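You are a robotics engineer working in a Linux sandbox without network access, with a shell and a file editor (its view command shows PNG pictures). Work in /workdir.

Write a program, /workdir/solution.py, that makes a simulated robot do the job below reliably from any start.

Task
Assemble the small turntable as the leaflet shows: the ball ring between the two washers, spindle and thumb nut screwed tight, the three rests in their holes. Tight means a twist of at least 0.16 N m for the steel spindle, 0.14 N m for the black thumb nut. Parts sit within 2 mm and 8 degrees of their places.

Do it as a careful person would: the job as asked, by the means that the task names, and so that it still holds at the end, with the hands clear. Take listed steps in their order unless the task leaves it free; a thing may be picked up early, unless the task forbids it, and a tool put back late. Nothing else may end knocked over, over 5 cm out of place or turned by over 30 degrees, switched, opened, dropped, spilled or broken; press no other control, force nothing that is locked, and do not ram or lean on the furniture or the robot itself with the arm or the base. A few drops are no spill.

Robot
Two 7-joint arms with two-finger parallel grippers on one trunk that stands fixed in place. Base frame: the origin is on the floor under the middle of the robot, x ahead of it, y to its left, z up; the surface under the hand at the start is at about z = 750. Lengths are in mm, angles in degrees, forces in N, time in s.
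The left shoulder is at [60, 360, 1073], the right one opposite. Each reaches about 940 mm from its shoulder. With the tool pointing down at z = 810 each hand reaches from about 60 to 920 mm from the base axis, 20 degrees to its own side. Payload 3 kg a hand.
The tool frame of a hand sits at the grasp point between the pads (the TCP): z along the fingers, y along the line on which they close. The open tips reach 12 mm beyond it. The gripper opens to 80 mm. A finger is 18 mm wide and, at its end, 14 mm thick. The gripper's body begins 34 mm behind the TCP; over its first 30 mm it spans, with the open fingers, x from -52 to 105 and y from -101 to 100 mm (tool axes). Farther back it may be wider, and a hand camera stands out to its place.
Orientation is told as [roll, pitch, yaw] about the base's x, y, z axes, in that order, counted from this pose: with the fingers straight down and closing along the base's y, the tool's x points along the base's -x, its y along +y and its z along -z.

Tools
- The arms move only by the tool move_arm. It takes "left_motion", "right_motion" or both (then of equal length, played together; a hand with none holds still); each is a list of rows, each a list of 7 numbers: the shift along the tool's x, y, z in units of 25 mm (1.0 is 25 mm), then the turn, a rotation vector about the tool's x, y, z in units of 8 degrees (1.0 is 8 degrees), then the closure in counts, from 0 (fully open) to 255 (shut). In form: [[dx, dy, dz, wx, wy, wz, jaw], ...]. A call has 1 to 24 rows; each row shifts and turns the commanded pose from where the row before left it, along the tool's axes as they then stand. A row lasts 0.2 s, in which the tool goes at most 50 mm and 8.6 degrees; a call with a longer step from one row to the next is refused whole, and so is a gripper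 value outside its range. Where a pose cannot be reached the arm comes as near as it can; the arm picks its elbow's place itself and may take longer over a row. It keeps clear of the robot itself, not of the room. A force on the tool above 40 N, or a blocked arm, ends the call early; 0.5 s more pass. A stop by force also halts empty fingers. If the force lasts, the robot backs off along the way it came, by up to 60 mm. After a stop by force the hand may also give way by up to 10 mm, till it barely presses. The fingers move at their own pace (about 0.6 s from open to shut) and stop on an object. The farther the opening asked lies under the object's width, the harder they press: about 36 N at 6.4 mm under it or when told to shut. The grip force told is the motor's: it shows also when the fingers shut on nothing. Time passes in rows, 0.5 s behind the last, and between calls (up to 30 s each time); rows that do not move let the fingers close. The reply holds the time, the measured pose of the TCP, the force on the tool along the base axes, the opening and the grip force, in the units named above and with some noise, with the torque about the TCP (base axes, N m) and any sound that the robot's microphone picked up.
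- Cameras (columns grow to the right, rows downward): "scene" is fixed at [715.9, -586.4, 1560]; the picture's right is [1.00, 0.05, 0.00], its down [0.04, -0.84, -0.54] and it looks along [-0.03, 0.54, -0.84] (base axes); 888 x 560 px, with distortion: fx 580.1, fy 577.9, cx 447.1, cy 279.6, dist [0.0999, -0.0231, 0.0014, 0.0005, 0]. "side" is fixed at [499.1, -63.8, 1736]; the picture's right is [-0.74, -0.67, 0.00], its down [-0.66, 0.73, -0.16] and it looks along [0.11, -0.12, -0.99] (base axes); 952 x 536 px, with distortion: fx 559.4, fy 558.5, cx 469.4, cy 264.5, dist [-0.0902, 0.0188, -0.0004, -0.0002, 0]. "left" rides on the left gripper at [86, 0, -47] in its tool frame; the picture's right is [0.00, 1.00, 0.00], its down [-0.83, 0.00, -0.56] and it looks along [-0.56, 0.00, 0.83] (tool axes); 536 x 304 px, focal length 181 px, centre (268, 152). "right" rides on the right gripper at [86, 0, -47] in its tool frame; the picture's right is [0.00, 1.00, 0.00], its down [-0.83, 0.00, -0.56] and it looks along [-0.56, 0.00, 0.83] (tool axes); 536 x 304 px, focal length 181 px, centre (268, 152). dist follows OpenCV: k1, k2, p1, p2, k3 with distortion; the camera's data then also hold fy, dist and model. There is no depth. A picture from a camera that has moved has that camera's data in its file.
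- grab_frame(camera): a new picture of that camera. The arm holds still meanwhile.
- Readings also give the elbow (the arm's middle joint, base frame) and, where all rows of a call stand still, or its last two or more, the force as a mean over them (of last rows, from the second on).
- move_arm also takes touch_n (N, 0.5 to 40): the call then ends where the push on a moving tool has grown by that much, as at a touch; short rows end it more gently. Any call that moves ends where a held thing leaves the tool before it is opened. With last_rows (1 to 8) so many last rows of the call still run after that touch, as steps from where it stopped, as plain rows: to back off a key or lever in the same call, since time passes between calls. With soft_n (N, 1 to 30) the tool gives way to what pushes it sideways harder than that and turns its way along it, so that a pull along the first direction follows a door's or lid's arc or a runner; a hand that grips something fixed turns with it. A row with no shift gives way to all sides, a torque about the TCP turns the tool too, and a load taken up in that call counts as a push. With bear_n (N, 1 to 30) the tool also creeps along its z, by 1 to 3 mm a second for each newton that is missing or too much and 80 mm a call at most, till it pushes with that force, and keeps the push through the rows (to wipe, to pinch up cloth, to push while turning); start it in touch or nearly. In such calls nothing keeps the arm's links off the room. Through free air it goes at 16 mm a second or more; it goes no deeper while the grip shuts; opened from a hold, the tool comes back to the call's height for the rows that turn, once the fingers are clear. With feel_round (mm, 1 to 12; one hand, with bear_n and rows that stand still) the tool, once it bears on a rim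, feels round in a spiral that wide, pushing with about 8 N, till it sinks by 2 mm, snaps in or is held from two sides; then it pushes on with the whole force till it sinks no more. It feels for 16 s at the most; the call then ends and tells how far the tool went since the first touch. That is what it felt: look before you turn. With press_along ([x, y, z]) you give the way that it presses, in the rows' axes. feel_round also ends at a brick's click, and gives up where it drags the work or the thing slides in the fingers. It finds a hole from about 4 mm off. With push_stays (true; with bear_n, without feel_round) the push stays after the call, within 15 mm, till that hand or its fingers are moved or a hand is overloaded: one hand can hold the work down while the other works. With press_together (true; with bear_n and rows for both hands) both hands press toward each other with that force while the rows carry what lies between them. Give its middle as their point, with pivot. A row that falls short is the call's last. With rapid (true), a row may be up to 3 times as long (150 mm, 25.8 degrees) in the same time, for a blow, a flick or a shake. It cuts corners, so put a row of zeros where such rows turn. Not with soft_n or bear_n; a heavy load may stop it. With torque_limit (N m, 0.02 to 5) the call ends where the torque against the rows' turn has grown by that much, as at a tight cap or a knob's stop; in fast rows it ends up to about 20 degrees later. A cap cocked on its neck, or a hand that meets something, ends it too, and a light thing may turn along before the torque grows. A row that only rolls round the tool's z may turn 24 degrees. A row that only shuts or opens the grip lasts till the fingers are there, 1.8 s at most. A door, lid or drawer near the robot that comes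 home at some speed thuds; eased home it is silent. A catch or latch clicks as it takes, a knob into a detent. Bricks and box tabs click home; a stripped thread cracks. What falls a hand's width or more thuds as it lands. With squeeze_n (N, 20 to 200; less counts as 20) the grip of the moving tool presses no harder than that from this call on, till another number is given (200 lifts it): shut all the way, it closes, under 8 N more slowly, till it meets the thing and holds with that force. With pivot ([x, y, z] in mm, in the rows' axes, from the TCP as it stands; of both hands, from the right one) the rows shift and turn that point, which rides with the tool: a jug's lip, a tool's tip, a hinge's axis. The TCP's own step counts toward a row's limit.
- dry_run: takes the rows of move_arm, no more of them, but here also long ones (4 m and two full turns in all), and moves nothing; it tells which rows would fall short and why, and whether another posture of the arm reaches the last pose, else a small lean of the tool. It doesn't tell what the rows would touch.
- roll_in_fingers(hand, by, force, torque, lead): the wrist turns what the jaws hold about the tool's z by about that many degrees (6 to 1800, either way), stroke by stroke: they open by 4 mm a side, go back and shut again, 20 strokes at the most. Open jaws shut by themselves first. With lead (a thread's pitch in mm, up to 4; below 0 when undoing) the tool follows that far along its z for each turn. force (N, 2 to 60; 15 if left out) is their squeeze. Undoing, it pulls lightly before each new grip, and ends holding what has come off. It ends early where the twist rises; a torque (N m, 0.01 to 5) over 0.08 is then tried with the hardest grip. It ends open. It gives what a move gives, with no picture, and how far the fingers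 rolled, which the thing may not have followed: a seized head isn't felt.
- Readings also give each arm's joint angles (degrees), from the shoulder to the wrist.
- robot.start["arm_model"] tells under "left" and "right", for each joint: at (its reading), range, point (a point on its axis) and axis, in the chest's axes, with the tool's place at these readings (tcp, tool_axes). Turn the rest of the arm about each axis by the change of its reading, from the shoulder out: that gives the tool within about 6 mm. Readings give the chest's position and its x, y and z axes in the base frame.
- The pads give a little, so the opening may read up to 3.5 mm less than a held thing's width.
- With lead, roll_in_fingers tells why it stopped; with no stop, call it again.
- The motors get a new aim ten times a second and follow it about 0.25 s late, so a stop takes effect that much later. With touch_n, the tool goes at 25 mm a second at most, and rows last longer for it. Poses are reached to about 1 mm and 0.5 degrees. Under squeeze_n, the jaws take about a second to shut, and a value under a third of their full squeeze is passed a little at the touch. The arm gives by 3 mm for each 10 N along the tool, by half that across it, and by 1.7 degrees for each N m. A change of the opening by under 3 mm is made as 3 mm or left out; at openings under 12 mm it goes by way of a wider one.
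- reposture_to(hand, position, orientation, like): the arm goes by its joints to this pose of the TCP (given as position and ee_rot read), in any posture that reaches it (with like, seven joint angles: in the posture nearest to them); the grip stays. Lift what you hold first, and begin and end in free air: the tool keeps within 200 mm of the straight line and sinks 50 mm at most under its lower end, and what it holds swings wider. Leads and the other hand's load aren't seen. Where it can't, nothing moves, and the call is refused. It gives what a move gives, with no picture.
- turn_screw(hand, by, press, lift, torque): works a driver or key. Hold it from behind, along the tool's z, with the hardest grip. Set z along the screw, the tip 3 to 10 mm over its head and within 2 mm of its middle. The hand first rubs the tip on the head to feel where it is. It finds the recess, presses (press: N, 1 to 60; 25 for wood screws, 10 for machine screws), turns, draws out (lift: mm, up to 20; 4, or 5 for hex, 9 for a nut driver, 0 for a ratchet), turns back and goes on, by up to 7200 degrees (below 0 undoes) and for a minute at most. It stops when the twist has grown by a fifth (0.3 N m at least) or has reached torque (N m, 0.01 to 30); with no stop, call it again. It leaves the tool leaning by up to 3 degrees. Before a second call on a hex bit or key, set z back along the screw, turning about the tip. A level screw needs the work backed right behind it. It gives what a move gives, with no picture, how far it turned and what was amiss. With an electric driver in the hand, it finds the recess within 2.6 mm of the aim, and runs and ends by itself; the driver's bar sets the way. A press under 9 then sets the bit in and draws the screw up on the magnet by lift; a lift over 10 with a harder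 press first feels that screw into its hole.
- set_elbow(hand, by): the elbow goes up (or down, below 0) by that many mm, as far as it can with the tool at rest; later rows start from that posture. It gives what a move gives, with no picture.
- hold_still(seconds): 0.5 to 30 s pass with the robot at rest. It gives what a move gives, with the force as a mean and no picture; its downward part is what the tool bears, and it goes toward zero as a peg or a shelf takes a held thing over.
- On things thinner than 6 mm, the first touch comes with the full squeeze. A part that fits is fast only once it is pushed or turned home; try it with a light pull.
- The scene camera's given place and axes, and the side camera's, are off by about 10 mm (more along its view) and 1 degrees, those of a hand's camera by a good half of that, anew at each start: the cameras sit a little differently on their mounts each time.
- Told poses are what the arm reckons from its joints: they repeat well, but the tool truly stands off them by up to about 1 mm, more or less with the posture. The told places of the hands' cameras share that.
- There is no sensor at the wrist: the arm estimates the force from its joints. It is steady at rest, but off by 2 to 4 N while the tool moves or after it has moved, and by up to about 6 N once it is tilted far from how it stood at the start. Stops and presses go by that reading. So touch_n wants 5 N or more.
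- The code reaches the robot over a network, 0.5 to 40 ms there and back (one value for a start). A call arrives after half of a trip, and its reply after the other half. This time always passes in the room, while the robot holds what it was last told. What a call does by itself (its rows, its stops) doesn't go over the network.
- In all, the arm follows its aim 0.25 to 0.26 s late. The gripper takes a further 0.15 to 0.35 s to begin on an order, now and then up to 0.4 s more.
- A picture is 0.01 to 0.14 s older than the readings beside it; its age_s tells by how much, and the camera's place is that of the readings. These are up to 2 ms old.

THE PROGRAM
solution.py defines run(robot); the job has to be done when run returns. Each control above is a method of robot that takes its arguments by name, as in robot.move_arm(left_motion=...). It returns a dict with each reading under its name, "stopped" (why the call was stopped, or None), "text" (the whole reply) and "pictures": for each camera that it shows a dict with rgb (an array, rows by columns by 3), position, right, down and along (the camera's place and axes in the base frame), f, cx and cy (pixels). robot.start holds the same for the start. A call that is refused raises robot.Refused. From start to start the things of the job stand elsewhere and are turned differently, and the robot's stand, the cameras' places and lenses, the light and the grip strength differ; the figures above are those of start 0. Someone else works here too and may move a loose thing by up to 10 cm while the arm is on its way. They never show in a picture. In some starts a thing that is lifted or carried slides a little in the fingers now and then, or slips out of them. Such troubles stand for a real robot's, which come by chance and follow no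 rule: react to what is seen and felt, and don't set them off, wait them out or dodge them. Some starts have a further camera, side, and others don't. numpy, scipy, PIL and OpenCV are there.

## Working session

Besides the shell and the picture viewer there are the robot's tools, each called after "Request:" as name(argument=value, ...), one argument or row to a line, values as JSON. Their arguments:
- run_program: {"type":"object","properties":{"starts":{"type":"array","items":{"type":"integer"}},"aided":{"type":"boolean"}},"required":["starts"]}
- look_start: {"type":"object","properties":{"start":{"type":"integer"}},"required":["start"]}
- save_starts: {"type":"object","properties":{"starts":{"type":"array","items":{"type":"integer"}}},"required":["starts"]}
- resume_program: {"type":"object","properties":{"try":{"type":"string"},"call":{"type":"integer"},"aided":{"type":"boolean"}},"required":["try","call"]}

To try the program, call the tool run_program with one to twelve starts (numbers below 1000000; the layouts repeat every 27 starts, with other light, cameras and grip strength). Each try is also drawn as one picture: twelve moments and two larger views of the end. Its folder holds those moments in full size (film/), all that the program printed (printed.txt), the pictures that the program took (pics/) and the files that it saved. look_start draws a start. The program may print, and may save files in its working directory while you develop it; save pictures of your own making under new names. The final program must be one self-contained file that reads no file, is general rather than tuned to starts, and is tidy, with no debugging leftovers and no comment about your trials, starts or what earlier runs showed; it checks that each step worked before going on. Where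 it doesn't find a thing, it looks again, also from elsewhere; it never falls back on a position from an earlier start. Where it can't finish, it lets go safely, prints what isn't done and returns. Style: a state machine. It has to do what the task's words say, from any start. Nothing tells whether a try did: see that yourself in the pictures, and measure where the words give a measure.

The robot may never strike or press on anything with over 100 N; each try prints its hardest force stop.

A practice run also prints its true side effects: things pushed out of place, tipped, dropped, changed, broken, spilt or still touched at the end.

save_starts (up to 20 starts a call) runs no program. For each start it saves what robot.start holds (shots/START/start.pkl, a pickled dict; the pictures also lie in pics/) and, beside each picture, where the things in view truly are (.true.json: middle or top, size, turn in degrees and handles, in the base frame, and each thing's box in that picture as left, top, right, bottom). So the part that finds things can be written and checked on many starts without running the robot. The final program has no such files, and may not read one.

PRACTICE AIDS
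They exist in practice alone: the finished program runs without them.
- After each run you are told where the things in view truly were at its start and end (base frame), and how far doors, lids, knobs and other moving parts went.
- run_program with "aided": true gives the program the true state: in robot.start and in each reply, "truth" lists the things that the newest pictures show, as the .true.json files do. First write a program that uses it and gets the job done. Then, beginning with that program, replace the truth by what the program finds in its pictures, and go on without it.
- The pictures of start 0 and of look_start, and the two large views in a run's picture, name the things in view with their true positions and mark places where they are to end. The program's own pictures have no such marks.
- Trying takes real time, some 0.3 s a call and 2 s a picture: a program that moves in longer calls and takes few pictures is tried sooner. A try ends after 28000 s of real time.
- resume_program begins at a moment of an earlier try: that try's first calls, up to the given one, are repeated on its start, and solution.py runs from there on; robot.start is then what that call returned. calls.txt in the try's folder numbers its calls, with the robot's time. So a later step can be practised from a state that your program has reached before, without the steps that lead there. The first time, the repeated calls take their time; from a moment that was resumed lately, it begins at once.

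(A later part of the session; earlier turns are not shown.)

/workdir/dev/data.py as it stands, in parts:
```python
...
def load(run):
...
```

```bash
cd /workdir; cat src/c_vision.py; cat dev/lib0.py dev/data.py dev/truth.py dev/t_survey.py
```

```text
# --------------------------------------------------------------------------- seeing

LENS_PLACE = np.array([86.0, 0.0, -47.0])
LENS_AXES = np.array([[0, 1, 0], [-0.8264, 0, -0.5631], [-0.5631, 0, 0.8264]]).T

Outline = namedtuple("Outline", "points pixels normals cues share")
Marks = namedtuple("Marks", "points pixels normals")
Sighting = namedtuple("Sighting", "place axis quality")


def box_corners(x, y, z):
    return np.array([(a, b, c) for a in x for b in y for c in z], float)


def frame_about(axis):
    """A rotation that takes the vertical to this axis."""
    side = unit(np.cross([0.0, 1.0, 0.0] if abs(axis[1]) < 0.9 else [1.0, 0.0, 0.0], axis))
    return np.column_stack([side, np.cross(axis, side), axis])


def sample(image, pixels, interpolation=cv2.INTER_LINEAR):
    pixels = pixels.astype(np.float32)
    return cv2.remap(image, pixels[..., 0], pixels[..., 1], interpolation,
                     borderMode=cv2.BORDER_REPLICATE)


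class View:
    """One picture, with the means to project places into it."""

    def __init__(self, picture, tool=None, mount=None):
        rgb = np.asarray(picture["rgb"])
        self.focal = np.array([picture["f"], picture.get("fy", picture["f"])], np.float32)
        self.centre = np.array([picture["cx"] - 0.5, picture["cy"] - 0.5], np.float32)
        if picture.get("dist") is not None:
            matrix = np.diag([*self.focal, 1.0])
            matrix[:2, 2] = self.centre
            rgb = cv2.undistort(rgb, matrix, np.asarray(picture["dist"], float))
        self.rgb = cv2.GaussianBlur(rgb.astype(np.float32), (0, 0), 0.6)
        red, green, blue = np.moveaxis(np.log(self.rgb + 12), 2, 0)
        self.tones = np.dstack([np.log(self.rgb.mean(2) + 12), blue - red, red - green])
        self.clear = cv2.erode((rgb.max(2) > 0).astype(np.uint8), np.ones((3, 3), np.uint8))
        self.clear[:3] = self.clear[-3:] = self.clear[:, :3] = self.clear[:, -3:] = 0
        self.told = (np.asarray(picture["position"], float),
                     np.column_stack([picture["right"], picture["down"], picture["along"]]))
        self.tool = tool
        self.mount = mount

    def lens(self, mount=None):
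        """The camera's place and axes; a hand's camera is corrected by its mount's error."""
        if self.tool is None:
            return self.told
        mount = self.mount if mount is None else mount
        place, axes = self.tool
        return place + axes @ (LENS_PLACE + mount[:3]), axes @ turn(mount[3:]) @ LENS_AXES

    def project(self, points, mount=None):
        place, axes = self.lens(mount)
        return self.flatten((points - place) @ axes)

    def flatten(self, local):
        return local[..., :2] / np.maximum(local[..., 2:], 1.0) * self.focal + self.centre

    def shows(self, pixels):
        return sample(self.clear, np.clip(pixels, -9, 4000), cv2.INTER_NEAREST) > 0

    def cover(self, points):
        """Rule out the part of the picture behind a convex body."""
        hull = cv2.convexHull(np.clip(self.project(points), -4000, 4000).astype(np.int32))
        cv2.fillConvexPoly(self.clear, hull, 0)
        cv2.polylines(self.clear, [hull], True, 0, 3)

    def cover_fingers(self, opening):
        place, axes = self.tool
        for side in (-1, 1):
            tip = box_corners((-10, 10), side * (opening / 2 + np.array([0, 15])), (-10, 12))
            root = box_corners((-12, 12), side * (opening / 2 + np.array([2, 28])), (-40, -16))
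            self.cover(place + np.vstack([tip, root]) @ axes.T)

    def cover_shape(self, shape, place, axis=UP):
        rim = np.array([heading(angle) for angle in range(0, 360, 15)])
        for solid in shape.solids:
            ends = [rim * (solid.radius + 1) + z * UP for z in (solid.bottom, solid.top)]
            self.cover(place + np.vstack(ends) @ frame_about(axis).T)

    def contrast(self, pixels, normals, cues, gap):
        """How well the picture shows each edge point's cue: 1 at best."""
        inside = sample(self.tones, pixels - gap * normals)
        outside = sample(self.tones, pixels + gap * normals)
        step = inside - outside
        result = np.einsum("...i,...i", step, cues)
        free, line = ~cues.any(-1), cues[..., 0] == LINE[0]
        if free.any():
            result = np.where(free, 2.5 * np.sqrt(np.einsum("...i,...i", step, step)), result)
        if line.any():
            dip = np.minimum(inside[..., 0], outside[..., 0]) - sample(self.tones, pixels)[..., 0]
            result = np.where(line, 9 * dip, result)
        return np.clip(result, -0.5, 1.0)


def outline(shape, view, place, axis=UP, spacing=2.0, most=72):
    """Points on the shape's edges that the shape itself does not hide from this view."""
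    frame = frame_about(axis)
    eye = (view.lens()[0] - place) @ frame
    pixel = np.linalg.norm(eye) / view.focal[0]
    pieces = []
    for circle in shape.circles:
        count = int(np.clip(2 * np.pi * circle.radius / (pixel * spacing), 8, most))
        angles = np.arange(count) * 2 * np.pi / count
        out = np.column_stack([np.cos(angles), np.sin(angles), np.zeros(count)])
        points = out * circle.radius + circle.z * UP
        facing = np.sum(unit(eye - points) * out, 1)
        keep = {"all": facing < 2, "far": facing < 0, "near": facing > 0.1}[circle.arc]
        pieces.append(np.hstack([points, np.cross(UP, out), out, [circle.cue] * count])[keep])
    for wall in shape.walls:
        distance = np.hypot(eye[0], eye[1])
        if distance < 2 * wall.radius:
            continue
        length = (wall.top - wall.bottom) * distance / np.linalg.norm(eye)
        heights = np.linspace(wall.bottom, wall.top, int(np.clip(length / pixel / spacing, 2, 24)))
        for side in (-1, 1):
            out = heading(np.degrees(np.arctan2(eye[1], eye[0])
                                     + side * np.arccos(wall.radius / distance)))
            pieces.append(np.array([[*(out * wall.radius + z * UP), *UP, *out, *wall.cue]
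                                    for z in heights]))
    points, along, out, cues = np.hsplit(np.vstack(pieces), 4)
    rays = points[:, None] + unit(eye - points)[:, None] * np.arange(1.5, 90, 1.5)[:, None]
    radius, z = np.hypot(rays[..., 0], rays[..., 1]), rays[..., 2]
    seen = np.ones(len(points), bool)
    for solid in shape.solids:
        bore = solid.bore + 0.8 if solid.bore else -1
        seen &= ~((radius > bore) & (radius < solid.radius - 0.8)
                  & (z > solid.bottom + 0.8) & (z < solid.top - 0.8)).any(1)
    points, along, out = (v[seen] @ frame.T for v in (points, along, out))
    pixels = view.project(place + points)
    normals = unit(view.project(place + points + 0.2 * along) - pixels)[:, ::-1] * [1, -1]
    outward = np.sum((view.project(place + points + 0.2 * out) - pixels) * normals, 1)
    share = float(view.shows(pixels[None]).mean()) if len(pixels) else 0.0
    return Outline(points, pixels, normals * np.where(outward < 0, -1, 1)[:, None],
                   cues[seen].astype(np.float32), share)


def match(shape, view, place, shifts, axis=UP, step=1.0, most=40, least_share=0.4):
    """The shape's match with the picture at each shift from a place; NaN where out of sight."""
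    lens, axes = view.lens()
    depth = (place - lens) @ axes[:, 2]
    edge = outline(shape, view, place, axis, 2.5, most)
    if depth < 30 or not len(edge.points):
        return np.full(len(shifts), np.nan)
    local = ((place + edge.points - lens) @ axes).astype(np.float32)
    pixels = view.flatten(local[None] + (shifts @ axes).astype(np.float32)[:, None])
    gap = np.float32(max(1.4, 0.8 * step * view.focal[0] / depth))
    shown = view.shows(pixels)
    total = np.sum(view.contrast(pixels, edge.normals.astype(np.float32), edge.cues, gap) * shown, 1)
    count = shown.sum(1)
    score = total / np.maximum(count, 0.7 * len(local))
    return np.where(count >= least_share * len(local), score, np.nan)


def square_grid(reach, step):
    line = np.arange(-round(reach / step), round(reach / step) + 1) * float(step)
    x, y = np.meshgrid(line, line, indexing="ij")
    return np.column_stack([x.ravel(), y.ravel(), np.zeros(x.size)])


def match_map(shape, view, corner, cells, step, tile=25):
    """The match of an upright shape over a grid of cells that begins at a corner."""
    scores = np.full((cells[0] + tile, cells[1] + tile), np.nan, np.float32)
    shifts = square_grid(tile // 2 * step, step)
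    for i in range(0, cells[0], tile):
        for j in range(0, cells[1], tile):
            middle = corner + np.array([i + tile // 2, j + tile // 2, 0]) * step
            if view.shows(view.project(middle + shifts[None, ::12])).any():
                found = match(shape, view, middle, shifts, step=step, most=24)
                scores[i:i + tile, j:j + tile] = found.reshape(tile, tile)
    return scores[:cells[0], :cells[1]]


def peaks(scores, window, count):
    """The indices of the highest local maxima, the best first."""
    scores = np.nan_to_num(scores, nan=-1.0)
    found = np.argwhere((scores == maximum_filter(scores, window)) & (scores > 0))
    return sorted(map(tuple, found), key=lambda index: -scores[index])[:count]


def mark_edges(shape, view, place, axis, reach):
    """Find each outline point's edge within so many pixels; also tell how many were sought."""
    edge = outline(shape, view, place, axis)
    if not edge.share:
        return Marks(np.zeros((0, 3)), np.zeros((0, 2)), np.zeros((0, 2))), 0
    shown = view.shows(edge.pixels[None])[0]
    points, pixels, normals, cues = (values[shown] for values in edge[:4])
    offsets = np.arange(-reach - 1.25, reach + 1.26, 0.25)
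    track = pixels[:, None] + normals[:, None] * offsets[:, None]
    colours = sample(view.rgb, track, cv2.INTER_CUBIC)
    grey = colours.mean(2)
    slope = np.linalg.norm(colours[:, 6:-2] - colours[:, 2:-6], axis=2)
    dip = grey[:, 8:] + grey[:, :-8] - 2 * grey[:, 4:-4]
    strength = np.where(cues[:, :1] == LINE[0], dip, slope)
    agrees = view.contrast(track[:, 4:-4], normals[:, None], cues[:, None], 1.5) > 0.2
    before, here, after = strength[:, :-2], strength[:, 1:-1], strength[:, 2:]
    offsets = offsets[5:-5]
    merit = here * ((here >= before) & (here > after) & agrees[:, 1:-1])
    merit *= 1 - 0.5 * (offsets / reach) ** 2
    rows, best = np.arange(len(points)), merit.argmax(1)
    before, here, after = before[rows, best], here[rows, best], after[rows, best]
    shift = offsets[best] + 0.125 * (before - after) / np.minimum(before - 2 * here + after, -1e-6)
    good = merit[rows, best] > 3
    return Marks(points[good], (pixels + normals * shift[:, None])[good], normals[good]), len(rows)


def misses(view, marks, points, mount=None):
    """By how many pixels these points miss their marked edges."""
    return np.sum((view.project(points, mount) - marks.pixels) * marks.normals, 1)


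def solve(residuals, start, prior, spread, scale):
    """Robust least squares, with a prior value and spread for each unknown."""
    values = np.array(start, float)
    pull = np.diag(1 / np.asarray(spread, float) ** 2)
    for _ in range(4):
        miss = residuals(values)
        slopes = np.column_stack([(residuals(values + 0.01 * e) - miss) / 0.01
                                  for e in np.eye(len(values))])
        weighted = slopes.T / (1 + (miss / scale) ** 2) ** 2
        values -= np.linalg.solve(weighted @ slopes + pull, weighted @ miss + pull @ (values - prior))
    return values


def fit(shape, view, place, axis=UP, shift=(20, 20, 0), tilt=0.0, along=np.eye(3)):
    """Refine a shape's pose. shift gives the spread allowed along each of the axes `along`,
    tilt the spread of its turn about their x and y."""
    spread = np.maximum([*shift, *np.broadcast_to(tilt, 2)], 1e-3)
    values = np.zeros(5)

    def pose(v):
        return place + along @ v[:3], turn(along[:, :2] @ v[3:])

    for reach in (3.0, 2.0, 1.5):
        origin, turned = pose(values)
        marks, sought = mark_edges(shape, view, origin, turned @ axis, reach)
        if len(marks.points) < 8:
            return Sighting(origin, turned @ axis, 0.0)
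        body = marks.points @ turned

        def residuals(v):
            middle, rotation = pose(v)
            return misses(view, marks, middle + body @ rotation.T)

        values = solve(residuals, values, 0, spread, reach / 2)
    origin, turned = pose(values)
    return Sighting(origin, turned @ axis, float(np.sum(abs(residuals(values)) < 0.7) / sought))


def find(shape, view, near, reach, step=1.0, least_share=0.4, **freedom):
    """The best sighting of an upright shape within reach of a place, and its match."""
    shifts = square_grid(reach, step)
    scores = match(shape, view, near, shifts, step=step, least_share=least_share)
    if np.isnan(scores).all():
        return Sighting(near, UP, 0.0), 0.0
    best = np.nanargmax(scores)
    sighting = fit(shape, view, near + shifts[best], **freedom)
    score = match(shape, view, sighting.place, np.zeros((1, 3)), sighting.axis,
                  least_share=least_share)
    return sighting, float(np.nan_to_num(score[0]))


def calibrate(mount, shape, views, places):
    """Fit a hand camera's mount error, in place, to views of one thing that stood still.

    Returns the thing's place and the worst view's share of edge points that agree."""
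    height = places[0][2]
    values = np.array([*mount, *np.mean(places, 0)[:2]])
    prior = np.array([0.0] * 6 + [*values[6:]])
    for reach, scale in ((3.0, 30.0), (3.0, 3.0), (3.0, 1.5), (2.0, 1.0), (1.5, 0.7)):
        marked = [mark_edges(shape, view, place, UP, reach) for view, place in zip(views, places)]

        def each_view(v):
            return [misses(view, marks, at_height(v[6:], height) + marks.points, v[:6])
                    for view, (marks, _) in zip(views, marked)]

        values = solve(lambda v: np.concatenate(each_view(v)), values, prior,
                       [2.0] * 3 + [0.25] * 3 + [100.0] * 2, scale)
        mount[:] = values[:6]
        places = [at_height(values[6:], height)] * len(views)
    shares = [np.sum(abs(miss) < 0.8) / max(sought, 1)
              for miss, (_, sought) in zip(each_view(values), marked)]
    return places[0], float(min(shares))


import numpy as np, pickle, os, time
from scipy.spatial.transform import Rotation as Rot
R0=np.diag([-1.,1.,-1.])
SH={'left':np.array([60,360,1073.]),'right':np.array([60,-360,1073.])}
def rot_of(e): return Rot.from_euler('xyz',e,degrees=True).as_matrix()@R0
def tool_rot(yaw,lean=0.):
    return Rot.from_euler('xyz',[0,-lean,yaw],degrees=True).as_matrix()@R0
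def jaw_of(w): return float(np.clip(255*(1-w/80),0,255))
class Bot:
    def __init__(s,robot):
        s.r=robot; s.last=robot.start; s.jaw={'left':0.,'right':0.}; s.log=[]; s.truth=robot.start.get('truth')
    def pose(s,h): return np.array(s.last[h+'_position'],float),rot_of(s.last[h+'_ee_rot'])
    def call(s,name,**k):
        t=time.time()
        r=getattr(s.r,name)(**k)
        if 'left_position' in r: s.last=r
        if r.get('truth'): s.truth=r['truth']
        s.log.append((name,k,r))
        return r
    def rows(s,h,p,R,step=40,turn=8,jaw=None):
        p0,Ra=s.pose(h); rv=Rot.from_matrix(Ra.T@R).as_rotvec()
        n=max(1,int(np.ceil(max(np.linalg.norm(p-p0)/step,np.degrees(np.linalg.norm(rv))/turn))))
        out=[];Rc=Ra
        for i in range(n):
            out.append([*(Rc.T@(p-p0)/n/25),*(np.degrees(rv)/n/8),s.jaw[h] if jaw is None else jaw])
            Rc=Rc@Rot.from_rotvec(rv/n).as_matrix()
        return [[float(v) for v in r] for r in out]
    def go(s,h,p,R,step=40,turn=8,**k):
        rows=s.rows(h,np.array(p,float),R,step,turn)
        for i in range(0,len(rows),24):
            r=s.call('move_arm',**{h+'_motion':rows[i:i+24]},**k)
            if r['stopped']: break
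        q,Q=s.pose(h)
        print('go',h,np.round(p,1),'err',np.round(q-p,2),np.round(np.degrees(Rot.from_matrix(Q@R.T).as_rotvec()),2),'F',r[h+'_force'],'w',r[h+'_gripper_width'],r['stopped'],list(r.get('pictures',{})),'t',r['clock'])
        return r
    def grip(s,h,w,**k):
        s.jaw[h]=jaw_of(w)
        r=s.call('move_arm',**{h+'_motion':[[0,0,0,0,0,0,s.jaw[h]]]},**k)
        print('grip',h,w,r[h+'_gripper_width'],r[h+'_gripper_force'],r[h+'_position'],r[h+'_force'],r['stopped'])
        return r
    def snap(s,c): return s.call('grab_frame',camera=c)
    def thing(s,n):
        return [np.array(t['centre']) for t in s.truth if n in t['name']]
    def save(s): pickle.dump((s.r.start,s.log),open('log.pkl','wb'))
def azim(h,p): return np.degrees(np.arctan2(p[1]-SH[h][1],p[0]-SH[h][0]))
def brief(r,h='right'):
    skip=('left_' if h=='right' else 'right_','left j','right j','chest',h+'_joint',h+'_elbow')
    return ' | '.join(l for l in r['text'].split('\n') if not l.startswith(skip))
def fine(b,h,p,R,n=3):
    for i in range(n):
        b.go(h,p,R); b.call('hold_still',seconds=.5)
        if np.linalg.norm((b.pose(h)[0]-p)[:2])<.35: break
def tell(b,*names):
    b.snap('side')
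    for t in b.truth:
        if any(n in t['name'] for n in names): print('   TRUTH',{k:v for k,v in t.items() if k!='size'})
import sys; sys.path.insert(0,'/workdir/dev')
from lib0 import *
import cv2
def load(run):
    st,log=pickle.load(open(f'/workdir/runs/{run}/log.pkl','rb'))
    V=[];last=st
    for n,k,r in log:
        if 'left_position' in r: last=r
        if n=='grab_frame':
            c=k['camera']; V.append(dict(cam=c,pic=r['pictures'][c],state=last,truth=r.get('truth')))
    return st,V
import json,numpy as np
def truth(s):
    th={}
    for c in ['scene','side','left','right']:
        try: t=json.load(open(f'/workdir/shots/{s}/pics/000_{c}.true.json'))
        except: continue
        for x in t['things']: th[(x['name'],tuple(x['centre']))]=x
    o={}
    for (n,c),x in sorted(th.items()): o.setdefault(n.split()[-1],[]).append(np.r_[c,x['yaw']])
    return o
import sys,pickle,time; sys.path.insert(0,'/workdir/dev')
from truth import truth
for f in ['a_head','b_shapes','c_vision']: exec(open(f'/workdir/src/{f}.py').read())
R0=np.diag([-1.,1,-1])
Z=dict(foot=0,head=0,nut=0,spindle=7,ring=24,washer=24,rest=7)
corner=np.array([200,-850,750.]);cells=(275,450);step=3
for s in map(int,sys.argv[1:]):
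    d=pickle.load(open(f'/workdir/shots/{s}/start.pkl','rb'));T=truth(s)
    for c,p in d['pictures'].items():
        t0=time.time()
        if c in('left','right'):
            v=View(p,(np.array(d[c+'_position']),Rotation.from_euler('xyz',d[c+'_ee_rot'],degrees=True).as_matrix()@R0),np.zeros(6)); v.cover_fingers(80)
        else: v=View(p)
        o=f'{s:2d} {c:5s}'
        for k,sh in SHAPES.items():
            M=match_map(sh,v,corner+[0,0,Z[k]],cells,step); pk=peaks(M,9,400)
            tr=[(r,M[i],min(apart(corner+np.array([*i,0])*step,q) for q in T[k])) for r,i in enumerate(pk)]
            good=[t for t in tr if t[2]<35];bad=[t for t in tr if t[2]>=35]
            o+=f' |{k[:4]} '+(f'{good[0][1]:.2f} d{good[0][2]:2.0f}' if good else '  --    ')+f' x{bad[0][1] if bad else 0:.2f}'
        print(o,f'{time.time()-t0:.1f}s')
```

View /workdir/start0/pics/000_scene.png

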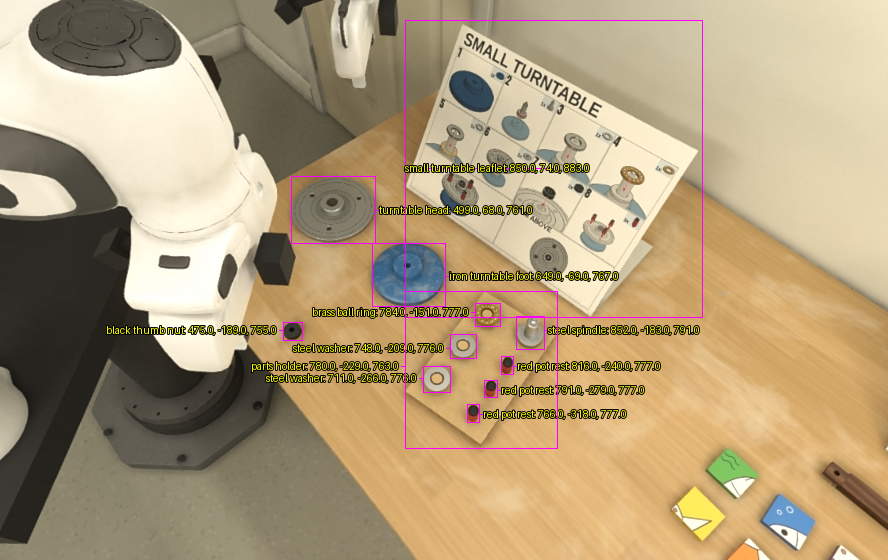

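View /workdir/view/leaf.png

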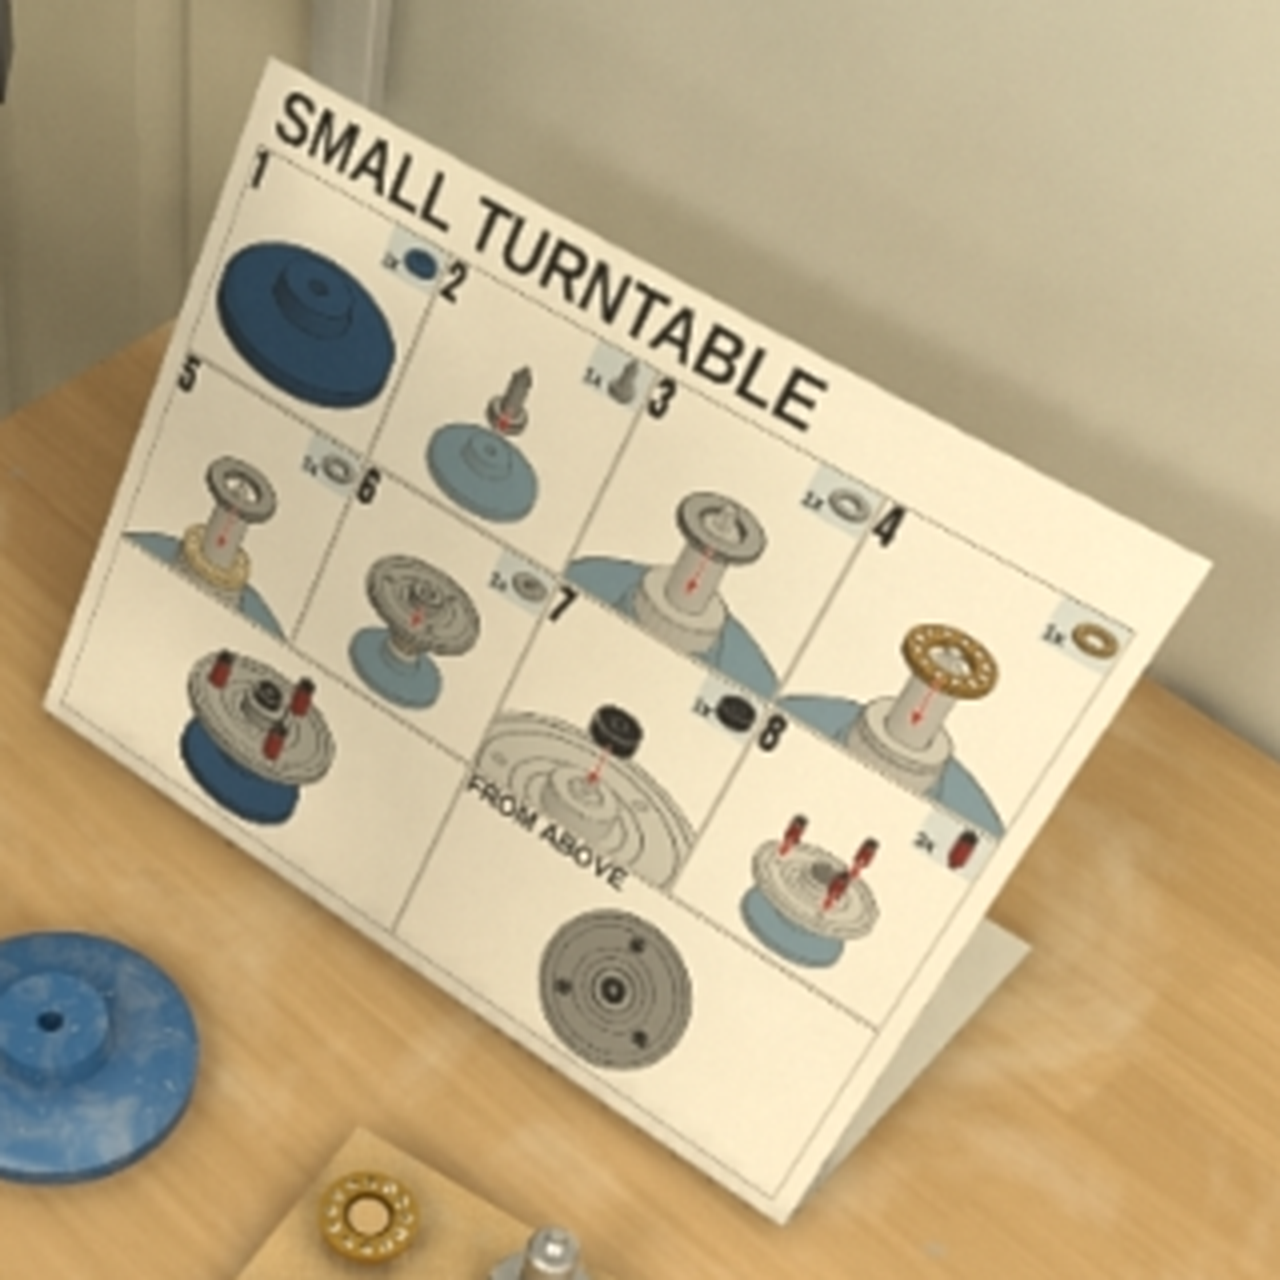

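```bash
cd /workdir; cat dev/ex4.py dev/ex5.py dev/ex7.py dev/sheet.py; ls runs; python -c "
import pickle
d=pickle.load(open('shots/0/start.pkl','rb'))
print(d.keys()); print(d['text']); print(d['arm_model'])
print({k:(v if k!='rgb' else v.shape) for k,v in d['pictures']['right'].items()})
print({k:(v if k!='rgb' else v.shape) for k,v in d['pictures']['scene'].items()})
"; cat shots/0/pics/000_scene.true.json | head -c 2500
```

```text
def run(robot):
    b=Bot(robot); h='right'
    F=np.array([654.34,-88.36]);S=np.array([806.91,-230.22])
    try:
        b.go('left',[450,400,1070],tool_rot(0))
        R=tool_rot(10); b.go(h,[*S,900],R); b.grip(h,45); fine(b,h,[*S,803],R); b.grip(h,0); z=b.pose(h)[0][2]
        print(brief(b.call('hold_still',seconds=2)))
        b.go(h,[*S,830],R,step=10); b.go(h,[*S,880],R); R=tool_rot(25); b.go(h,[*F,880],R)
        zt=z+784-757
        fine(b,h,[*F,zt+3],R); print('tip at hole when z=',zt); b.snap(h)
        r=b.go(h,[*F,zt-12],R,step=2,touch_n=6); print(brief(r)); tell(b,'spindle','foot')
        r=b.call('move_arm',right_motion=[[0,0,0,0,0,0,255]]*5,bear_n=8,feel_round=3); print(brief(r)); tell(b,'spindle','foot'); b.snap(h)
        r=b.grip(h,30); b.call('hold_still',seconds=2); tell(b,'spindle','foot'); b.snap(h)
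        for i in range(3):
            r=b.call('roll_in_fingers',hand=h,by=1800,force=15,torque=.25,lead=1.5); print(brief(r)); tell(b,'spindle','foot'); b.snap(h)
            if 'twist' in r['text'] or r['stopped']: break
    finally: b.save()
def run(robot):
    b=Bot(robot); h='right'
    def step(d,n,jaw):
        o=[]
        for i in range(n):
            r=b.call('move_arm',right_motion=[[*(np.array(d)/25),0,0,0,jaw],[0,0,0,0,0,0,jaw],[0,0,0,0,0,0,jaw]])
            print('pos',r['right_position'],'F',r['right_mean force'],r['right_gripper_force'],r['stopped'])
            if r['stopped']: break
    try:
        step([0,0,-8],1,155); b.grip(h,0)
        step([0,0,2],8,255); b.grip(h,30); p,R=b.pose(h); b.go(h,[p[0],p[1],820],R); b.grip(h,0)
        step([0,0,-3],5,255); tell(b,'foot','spindle'); step([0,0,3],5,255)
        step([0,1.5,0],6,255); tell(b,'foot','spindle'); b.grip(h,30)
    finally: b.save()
def run(robot):
    b=Bot(robot); h='right'
    u=np.array([np.cos(np.radians(-5)),np.sin(np.radians(-5))]); S=SH[h][:2]
    for flip in [0,1]:
        for lean in [0,10,20,30]:
            R=tool_rot(-5+180*flip,lean*(1-2*flip))
            if flip and lean==0: b.go(h,[*(S+u*650),950],tool_rot(85))
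            b.go(h,[*(S+u*650),950],R)
            for z in [785,850,950]:
                lo,hi=650,1000
                for i in range(7):
                    m=(lo+hi)/2; t=robot.dry_run(right_motion=b.rows(h,np.array([*(S+u*m),z]),R,step=60,turn=50))['text']
                    if 'short' in t: hi=m; tt=t
                    else: lo=m; ok=t
                print('RES',flip,lean,z,lo,tt[24:150])
            if lean in(0,20):
                r=b.go(h,[*(S+u*(lo-5)),950],R); print('RES',r['right_joint angles'],r['right_elbow'])
                r=b.go(h,[*(S+u*(lo+15)),950],R); print('RES',r['right_joint angles'],r['right_elbow'],brief(r))
                b.go(h,[*(S+u*650),950],R)
    print(ok)
import sys,glob,numpy as np
from PIL import Image,ImageDraw
# usage: sheet.py out cols scale x0,y0,x1,y1 files...
out,cols,sc,box=sys.argv[1],int(sys.argv[2]),float(sys.argv[3]),[int(v) for v in sys.argv[4].split(',')]
fs=sys.argv[5:]
w,h=int((box[2]-box[0])*sc),int((box[3]-box[1])*sc)
W=Image.new('RGB',(w*cols,h*((len(fs)+cols-1)//cols)))
for i,f in enumerate(fs):
    im=Image.open(f).convert('RGB').crop(box).resize((w,h),Image.BICUBIC); ImageDraw.Draw(im).text((3,3),f.split('/')[-1],fill=(255,0,255))
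    W.paste(im,((i%cols)*w,(i//cols)*h))
W.save(out)
003_start1
004_start1
005_start1
006_start1
007_start1
008_start0
008_start1
009_start1
010_start2
dict_keys(['stopped', 'text', 'clock', 'left_position', 'left_ee_rot', 'left_force', 'left_moment', 'left_gripper_width', 'left_gripper_force', 'left_joint angles', 'left_elbow', 'right_position', 'right_ee_rot', 'right_force', 'right_moment', 'right_gripper_width', 'right_gripper_force', 'right_joint angles', 'right_elbow', 'chest position', 'chest axes', 'pictures', 'arm_model'])
clock: 0.0
left_position: [581.1, 116.1, 1046.1]
left_ee_rot: [0.0, 0.0, 0.0]
left_force: [0.0, 0.0, 0.0]
left_moment: [0.0, 0.0, 0.0]
left_gripper_width: 80.1
left_gripper_force: 0.2
left_joint angles: [20.3, 6.0, 4.9, 114.8, -0.6, 59.3, 25.5]
left_elbow: [164.9, 314.1, 1379.2]
right_position: [531.7, -323.7, 1096.4]
right_ee_rot: [0.0, 0.0, 0.0]
right_force: [0.0, 0.0, 0.0]
right_moment: [0.0, 0.0, 0.0]
right_gripper_width: 80.1
right_gripper_force: 0.1
right_joint angles: [-0.6, -13.9, 4.7, 130.2, 1.3, 63.7, 3.4]
right_elbow: [64.0, -353.1, 1399.0]
chest position: [-0.0, -0.2, 1073.0]
chest axes: [[1.0, 0.0, 0.0], [0.0, 1.0, 0.0], [0.0, 0.0, 1.0]]
{'left': {'at': [20.29, 6.02, 4.92, 114.75, -0.59, 59.26, 25.5], 'range': [[-164.0, 164.0], [-99.0, 99.0], [-164.0, 164.0], [6.0, 174.0], [-164.0, 164.0], [-33.0, 179.0], [-209.0, 119.0]], 'point': [[60.0, 360.0, 0.0], [60.0, 360.0, 0.0], [91.1, 348.5, 314.3], [165.3, 313.5, 305.6], [501.7, 154.2, 180.2], [501.7, 154.2, 180.2], [581.1, 116.3, 73.2]], 'axis': [[0.0, 0.0, -1.0], [0.3467, 0.938, 0.0], [-0.0983, 0.0364, -0.9945], [0.4254, 0.905, -0.009], [-0.7758, 0.3698, 0.5113], [0.4302, 0.9027, -0.0001], [0.0001, 0.0, 1.0]], 'slides': [False, False, False, False, False, False, False], 'tcp': [581.1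, 116.3, -26.8], 'tool_axes': [[-1.0, -0.0003, 0.0001], [-0.0003, 1.0, 0.0], [-0.0001, 0.0, -1.0]]}, 'right': {'at': [-0.56, -13.89, 4.66, 130.16, 1.25, 63.72, 3.43], 'range': [[-164.0, 164.0], [-99.0, 99.0], [-164.0, 164.0], [6.0, 174.0], [-164.0, 164.0], [-33.0, 179.0], [-209.0, 119.0]], 'point': [[60.0, -360.0, 0.0], [60.0, -360.0, 0.0], [-15.9, -359.3, 306.8], [64.0, -353.3, 326.5], [444.0, -328.9, 230.3], [444.0, -328.9, 230.3], [531.8, -323.7, 123.3]], 'axis': [[0.0, 0.0, 1.0], [0.0098, 1.0, 0.0], [-0.2401, 0.0023, 0.9708], [-0.0691, 0.9974, -0.0195], [0.8949, 0.0533, -0.4431], [-0.0594, 0.9982, 0.0001], [-0.0004, 0.0001, -1.0]], 'slides': [False, False, False, False, False, False, False], 'tcp': [531.8, -323.7, 23.3], 'tool_axes': [[-1.0, 0.0004, 0.0004], [0.0004, 1.0, 0.0001], [-0.0004, 0.0001, -1.0]]}}
{'position': array([ 445.2, -323.6, 1143.2]), 'right': array([ 5.0e-04,  1.0e+00, -1.2e-03]), 'down': array([8.268e-01, 3.000e-04, 5.624e-01]), 'along': array([ 0.5624, -0.0013, -0.8268]), 'f': 180.6, 'cx': 268.0, 'cy': 152.0, 'age_s': 0.107, 'rgb': (304, 536, 3)}
{'position': array([ 715.9, -586.4, 1560. ]), 'right': array([0.9989, 0.0468, 0.    ]), 'down': array([ 0.0393, -0.8376, -0.5449]), 'along': array([-0.0255,  0.5443, -0.8385]), 'f': 580.1, 'cx': 447.1, 'cy': 279.6, 'fy': 577.9, 'dist': array([ 0.0999, -0.0231,  0.0014,  0.0005,  0.    ]), 'model': 'radial', 'age_s': 0.104, 'rgb': (560, 888, 3)}
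{"time_s": 0.0, "things": [{"name": "iron turntable foot", "centre": [649.0, -69.0, 767.0], "size": [124.0, 124.0, 34.0], "yaw": -65.0, "tilt": 0, "foot_top_z": [750.0, 784.0], "box": [372, 243, 445, 306]}, {"name": "steel washer", "centre": [711.0, -266.0, 776.0], "size": [40.0, 40.0, 4.0], "yaw": -32.0, "tilt": 0, "foot_top_z": [774.0, 778.0], "box": [423, 366, 450, 392]}, {"name": "brass ball ring", "centre": [784.0, -151.0, 777.0], "size": [40.0, 40.0, 6.0], "yaw": -32.0, "tilt": 0, "foot_top_z": [774.0, 780.0], "box": [475, 303, 500, 326]}, {"name": "steel washer", "centre": [748.0, -209.0, 776.0], "size": [40.0, 40.0, 4.0], "yaw": -32.0, "tilt": 0, "foot_top_z": [774.0, 778.0], "box": [450, 334, 476, 358]}, {"name": "turntable head", "centre": [499.0, 68.0, 761.0], "size": [148.0, 150.0, 23.0], "yaw": -60.0, "tilt": 0, "foot_top_z": [750.0, 773.0], "box": [291, 176, 375, 243]}, {"name": "red pot rest", "centre": [816.0, -240.0, 777.0], "size": [16.0, 16.0, 40.0], "yaw": -32.0, "tilt": 0, "foot_top_z": [757.0, 797.0], "box": [501, 356, 513, 374]}, {"name": "red pot rest", "centre": [791.0, -279.0, 777.0], "size": [16.0, 16.0, 40.0], "yaw": -32.0, "tilt": 0, "foot_top_z": [757.0, 797.0], "box": [484, 380, 497, 397]}, {"name": "red pot rest", "centre": [766.0, -318.0, 777.0], "size": [16.0, 16.0, 40.0], "yaw": -32.0, "tilt": 0, "foot_top_z": [757.0, 797.0], "box": [467, 404, 479, 422]}, {"name": "steel spindle", "centre": [852.0, -183.0, 791.0], "size": [42.0, 42.0, 68.0], "yaw": 148.0, "tilt": 0, "foot_top_z": [757.0, 825.0], "box": [516, 316, 544, 349]}, {"name": "black thumb nut", "centre": [475.0, -189.0, 755.0], "size": [28.0, 28.0, 11.0], "yaw": -68.0, "tilt": 0, "foot_top_z": [750.0, 761.0], "box": [283, 322, 302, 340]}, {"name": "small turntable leaflet", "centre":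 [850.0, 74.0, 883.0], "size": [420.0, 193.0, 265.0], "yaw": -39.0, "tilt": 0, "foot_top_z": [750.0, 1015.0], "box": [405, 20, 702, 317]}, {"name": "parts holder", "centre": [780.0, -229.0, 763.0], "size": [136.0, 216.0, 27.0], "yaw": -32.0, "tilt": 0, "foot_top_z": [750.0, 777.0], "box": [405, 291, 557, 448]}]}
```

```bash
cd /workdir; cat dev/ex2.py; cat dev/ex3.py; cat dev/geo.py | head -60; tail -30 runs/005_start1/printed.txt | cut -c1-200
```

```text
def run(robot):
    b=Bot(robot)
    T={n:b.thing(n) for n in ['foot','spindle','washer','ring','head','nut','rest']}
    try:
        h='right'
        b.go('left',[450,400,1070],tool_rot(0))
        for n,z in [('foot',810),('spindle',845),('ring',845),('washer',830),('rest',845),('nut',785),('head',810)]:
            p=T[n][0].copy(); yaw=azim(h,p)
            b.go(h,[p[0],p[1],900],tool_rot(yaw))
            for dy in [-80,0,80,160]:
                R=tool_rot(yaw+dy)
                b.go(h,[p[0],p[1],z+30],R)
                b.go(h,np.array([p[0],p[1],z])+R[:,0]*0,R); b.snap(h)
                b.go(h,np.array([p[0],p[1],z+20])-R[:,0]*(50 if n in('foot','head','nut') or dy else 0),R); b.snap(h)
            b.go(h,[p[0],p[1],900],tool_rot(yaw))
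        for n,z,w in [('spindle',802,45),('ring',785,56),('washer',784,56),('rest',789,36),('nut',764,50),('head',773,60)]:
            p=T[n][0].copy(); yaw=azim(h,p); R=tool_rot(yaw)
            b.go(h,[p[0],p[1],900],R); b.grip(h,w)
            b.go(h,[p[0],p[1],z+30],R);b.go(h,[p[0],p[1],z],R,step=10,touch_n=8); b.snap(h)
            b.grip(h,0); print(n,b.last['text']) if n=='spindle' else 0
            b.snap(h); q=b.pose(h)[0]
            b.go(h,q+[0,0,25],R,step=10); b.snap(h); b.go(h,q+[0,0,100],R); b.snap(h)
            r=b.call('hold_still',seconds=1); print(n,'weight',r[h+'_force'],r[h+'_moment'],[t for t in b.truth if n in t['name']][0])
            b.go(h,q+[0,0,25],R); b.go(h,q,R,step=5,touch_n=8); b.grip(h,w)
            b.go(h,[p[0],p[1],900],R)
    finally: b.save()
def run(robot):
    b=Bot(robot)
    T={n:b.thing(n) for n in ['foot','spindle','washer','ring','head','nut','rest']}
    def look(h):
        p=b.pose(h)[0]; b.call('hold_still',seconds=0.5); print('settle',np.round(b.pose(h)[0]-p,1)); b.snap(h)
    try:
        h='right'
        b.go('left',[450,400,1070],tool_rot(0))
        for n,z in [('foot',810),('spindle',845),('ring',845),('washer',830),('rest',845),('nut',785),('head',810)]:
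            p=T[n][0].copy(); yaw=azim(h,p)
            b.go(h,[p[0],p[1],900],tool_rot(yaw))
            for dy in [-80,0,80,160]:
                R=tool_rot(yaw+dy)
                b.go(h,[p[0],p[1],z+30],R)
                b.go(h,np.array([p[0],p[1],z])+R[:,0]*(25 if n in('foot','head','nut') else 0),R); look(h)
                b.go(h,np.array([p[0],p[1],z+20])-R[:,0]*(50 if n in('foot','head','nut') or dy else 0),R); look(h)
            b.go(h,[p[0],p[1],900],tool_rot(yaw))
    finally: b.save()
# offline: free-geometry bundle adjustment
from data import *
from scipy.optimize import least_squares
CN=np.array([[0,1,0],[-0.8264,0,-0.5631],[-0.5631,0,0.8264]]).T
def cam(v,c,mode):
    p=v['pic'];s=v['state'];h=v['cam']
    if mode==0:
        R=rot_of(s[h+'_ee_rot']);t=np.array(s[h+'_position'])
    else:
        R=np.c_[p['right'],p['down'],p['along']]@CN.T; t=p['position']-R@[86,0,-47]
        if mode==2: t=np.array(s[h+'_position'])
    return t+R@(np.array([86,0,-47.])+c[:3]),R@Rot.from_rotvec(np.radians(c[3:6])).as_matrix()@CN
def proj(v,P,c,mode):
    o,A=cam(v,c,mode);q=(P-o)@A;p=v['pic']
    return q[...,:2]/q[...,2:]*p['f']*(1+c[6]/100)+[p['cx']-.5,p['cy']-.5]
G={
'foot':dict(o=[655,-88,750],solids=[(0,62,0,10),(0,26,0,34)],e=[(62,11,'far'),(62,0.5,'near'),(26,34,'all'),(5.5,34,'all')]),
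'head':dict(o=[497,9,750],solids=[(0,75,0,8),(10.5,21,0,23)],e=[(75,8,'far'),(75,0,'near'),(70,8,'line'),(61,8,'line'),(41,8,'line'),(31,8,'line'),(10.5,23,'all'),(20,23,'all')]),
'washer':dict(o=[649,-271,774],solids=[(10.5,20,0,4)],e=[(20,4,'far'),(19.5,4,'near'),(20,0,'near'),(10.5,4,'all')]),
'ring':dict(o=[751,-181,774],solids=[(10.5,20,0,6)],e=[(20,5,'far'),(20,5,'near'),(20,1,'near'),(10.7,5,'all')]),
'nut':dict(o=[451,-173,750],solids=[(4,14,0,11)],e=[(13.6,11,'far'),(13.6,0,'near'),(4,11,'all')]),
'rest':dict(o=[756,-275,757],solids=[(0,8,0,36)],e=[(8,9,'near'),(8,31,'near'),(7,37,'far')]),
'spindle':dict(o=[807,-230,757],solids=[(0,21,10,20),(0,10,0,54),(0,4,0,68)],e=[(20.5,21,'far'),(20.5,21,'near'),(10,21,'near'),(10,54,'all')]),
}
def pts(o,r,z,a): return o+np.c_[r*np.cos(a),r*np.sin(a),z+0*a]
def measure(v,g,k,c,mode,reach):
    r,z,kind=g['e'][k];o=np.array(g['o'],float);C,A=cam(v,c,mode)
    a=np.linspace(0,2*np.pi,72,endpoint=False);P=pts(o,r,z,a)
    rad=np.c_[np.cos(a),np.sin(a),0*a];fac=((C-P)*rad).sum(1)/np.linalg.norm(C-P,axis=1)
    ok=np.ones(72,bool)
    if kind=='far': ok&=fac<-.05
    if kind=='near': ok&=fac>.2
    d=(C-P)/np.linalg.norm(C-P,axis=1)[:,None];S=P[:,None]+d[:,None]*np.arange(2,90,1.)[:,None]-o
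    rho=np.hypot(S[...,0],S[...,1])
    for ri,ro,z0,z1 in g['solids']: ok&=~((rho>ri+.7)&(rho<ro-.7)&(S[...,2]>z0+.7)&(S[...,2]<z1-.7)).any(1)
    q=proj(v,P,c,mode);t=proj(v,pts(o,r,z,a+.01),c,mode)-q;n=np.c_[-t[:,1],t[:,0]];n/=np.linalg.norm(n,axis=1)[:,None]
    ok&=(q[:,0]>6)&(q[:,0]<530)&(q[:,1]>6)&(q[:,1]<298)&(((P-C)@A)[:,2]>20)&~((q[:,1]>215)&(abs(q[:,0]-268)>65))
    s=np.arange(-reach-1,reach+1.01,.25);U=(q[:,None]+n[:,None]*s[:,None]).astype('f4')
    I=cv2.remap(v['f32'],U[...,0],U[...,1],cv2.INTER_CUBIC)
    if kind=='line': m=I.mean(2);g_=np.minimum(m[:,8:],m[:,:-8])-m[:,4:-4]+ (m[:,8:]+m[:,:-8])/2-m[:,4:-4]
    else: g_=np.linalg.norm(I[:,6:-2]-I[:,2:-6],axis=2)
    j=g_.argmax(1);ok&=(j>0)&(j<g_.shape[1]-1)&(g_.max(1)>10);j=np.clip(j,1,g_.shape[1]-2);i=np.arange(72)
    y0,y1,y2=g_[i,j-1],g_[i,j],g_[i,j+1];off=s[4:-4][j]+.25*.5*(y0-y2)/(y0-2*y1+y2-1e-9)
    return a[ok],(q+n*off[:,None])[ok],n[ok]
if __name__=='__main__':
    st,V=load('005_start1');mode=int(sys.argv[1])
    for v in V: v['f32']=cv2.GaussianBlur(v['pic']['rgb'].astype('f4'),(0,0),.5)
    use=dict(foot=range(0,8),spindle=range(8,16),ring=range(16,24),washer=range(24,32),rest=range(32,40),nut=range(40,48),head=range(48,56))
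    c=np.zeros(7)
    for it,(names,reach,free) in enumerate([(['foot'],8,0),(['foot','washer','nut'],5,0),(['foot','washer','nut'],3,0),(list(G),3,1),(list(G),2.5,1),(list(G),2,1),(list(G),1.5,1)]):
        obs=[(nm,k,i,*measure(V[i],G[nm],k,c,mode,reach)) for nm in names for k in range(len(G[nm]['e'])) for i in use[nm]]
        obs=[o for o in obs if len(o[3])>3]
        x0=list(c);idx={}
        for nm in names:
            idx[nm]=len(x0);x0+=G[nm]['o'][:2]
            for e in G[nm]['e']: x0+=e[:2]
        x0=np.array(x0,float);w=np.full(len(x0),1. if free else 100.);w[:6]=.3;w[6]=100 if len(sys.argv)<3 else .1
        for nm in names: w[idx[nm]:idx[nm]+2]=.01
        w[idx['foot']+7]=100
        if 'head' in idx: w[idx['head']+15]=100
go right [ 437.6 -124.8  805. ] err [ 0.61 -0.37  0.  ] [-0.32  0.02 -0.06] F [1.5, 0.9, -0.1] w 79.9 None [] t 189.8
settle [0.1 0.3 0.3]
go right [ 451. -173.  815.] err [-0.9 -0.3 -0.3] [0.19 0.12 0.34] F [-0.1, 0.7, 0.2] w 79.9 None [] t 193.3
go right [ 475.9 -170.6  785. ] err [-0.38 -0.52  0.1 ] [ 0.1   0.01 -0.36] F [1.9, 0.5, 0.3] w 79.9 None [] t 194.8
settle [0.1 0.1 0. ]
go right [ 401.2 -177.8  805. ] err [1.26 0.74 0.2 ] [-0.31  0.07  0.14] F [1.5, -0.4, 0.0] w 79.9 None [] t 197.6
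settle [0. 0. 0.]
go right [ 451. -173.  900.] err [-1.2 -1.2 -0.5] [0.31 0.04 0.04] F [0.7, -1.6, -1.4] w 79.9 None [] t 204.1
go right [497.   9. 900.] err [ 0.5 -0.4 -1. ] [-0.24 -0.33 -0.28] F [-1.8, 0.3, -1.7] w 79.9 None [] t 205.8
go right [497.   9. 840.] err [-0.3 -0.2  0.3] [ 0.05  0.22 -0.28] F [-0.4, 0.6, 0.0] w 79.9 None [] t 208.4
go right [477.8  25.  810. ] err [-0.4   0.49  0.1 ] [-0.01  0.14  0.42] F [1.2, 0.6, 0.7] w 79.9 None [] t 209.1
settle [ 0.4 -0.9  0.1]
go right [535.4 -23.  830. ] err [-0.8   1.82  0.7 ] [-0.12 -0.29  0.02] F [0.8, 0.0, 0.6] w 79.9 None [] t 211.8
settle [ 0.   0.  -0.1]
go right [497.   9. 840.] err [ 0.2 -0.8 -0.2] [-0.22 -0.05 -0.18] F [0.9, 1.4, 0.1] w 79.9 None [] t 216.2
go right [477.9  -7.1 810. ] err [ 0.3  -0.47  0.4 ] [ 0.27 -0.16  0.32] F [-0.3, 1.3, -1.2] w 79.9 None [] t 217.1
settle [0.  0.  0.1]
go right [535.2  41.3 830. ] err [ 0.5  -0.46 -0.1 ] [-0.16  0.65 -0.18] F [-1.4, 1.7, -0.3] w 79.9 None [] t 219.0
settle [0.  0.  0.1]
go right [497.   9. 840.] err [-0.4  0.3  0.4] [-0.26 -0.15  0.22] F [0.6, 0.9, -0.5] w 79.9 None [] t 222.8
go right [509.6 -12.6 810. ] err [-0.17  0.51 -0.7 ] [ 0.4   0.11 -0.38] F [0.1, 1.1, -0.6] w 79.9 None [] t 223.7
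settle [-0.1  0.2  0.2]
go right [471.9  52.2 830. ] err [ 0.43 -0.92 -1.2 ] [-0.26 -0.15 -0.18] F [0.9, 0.4, -1.9] w 79.9 None [] t 225.7
settle [-0.4  0.6  0.9]
go right [497.   9. 840.] err [ 0.4  0.1 -0.6] [ 0.13 -0.06  0.32] F [0.8, 1.9, 1.0] w 79.9 None [] t 229.4
go right [520.5  17.6 810. ] err [-0.77 -0.22 -0.1 ] [0.06 0.13 0.02] F [-1.2, -0.1, -0.6] w 79.9 None [] t 230.2
settle [ 0.4 -0.2  0.3]
go right [450.1  -8.2 830. ] err [ 0.03  0.15 -0.2 ] [ 0.13 -0.06  0.02] F [1.9, 1.2, -0.1] w 79.9 None [] t 232.1
settle [0.1 0.1 0.2]
go right [497.   9. 900.] err [ 0.1  0.  -1.1] [ 0.06 -0.08 -0.18] F [0.8, -1.8, -1.6] w 79.9 None [] t 237.9
```

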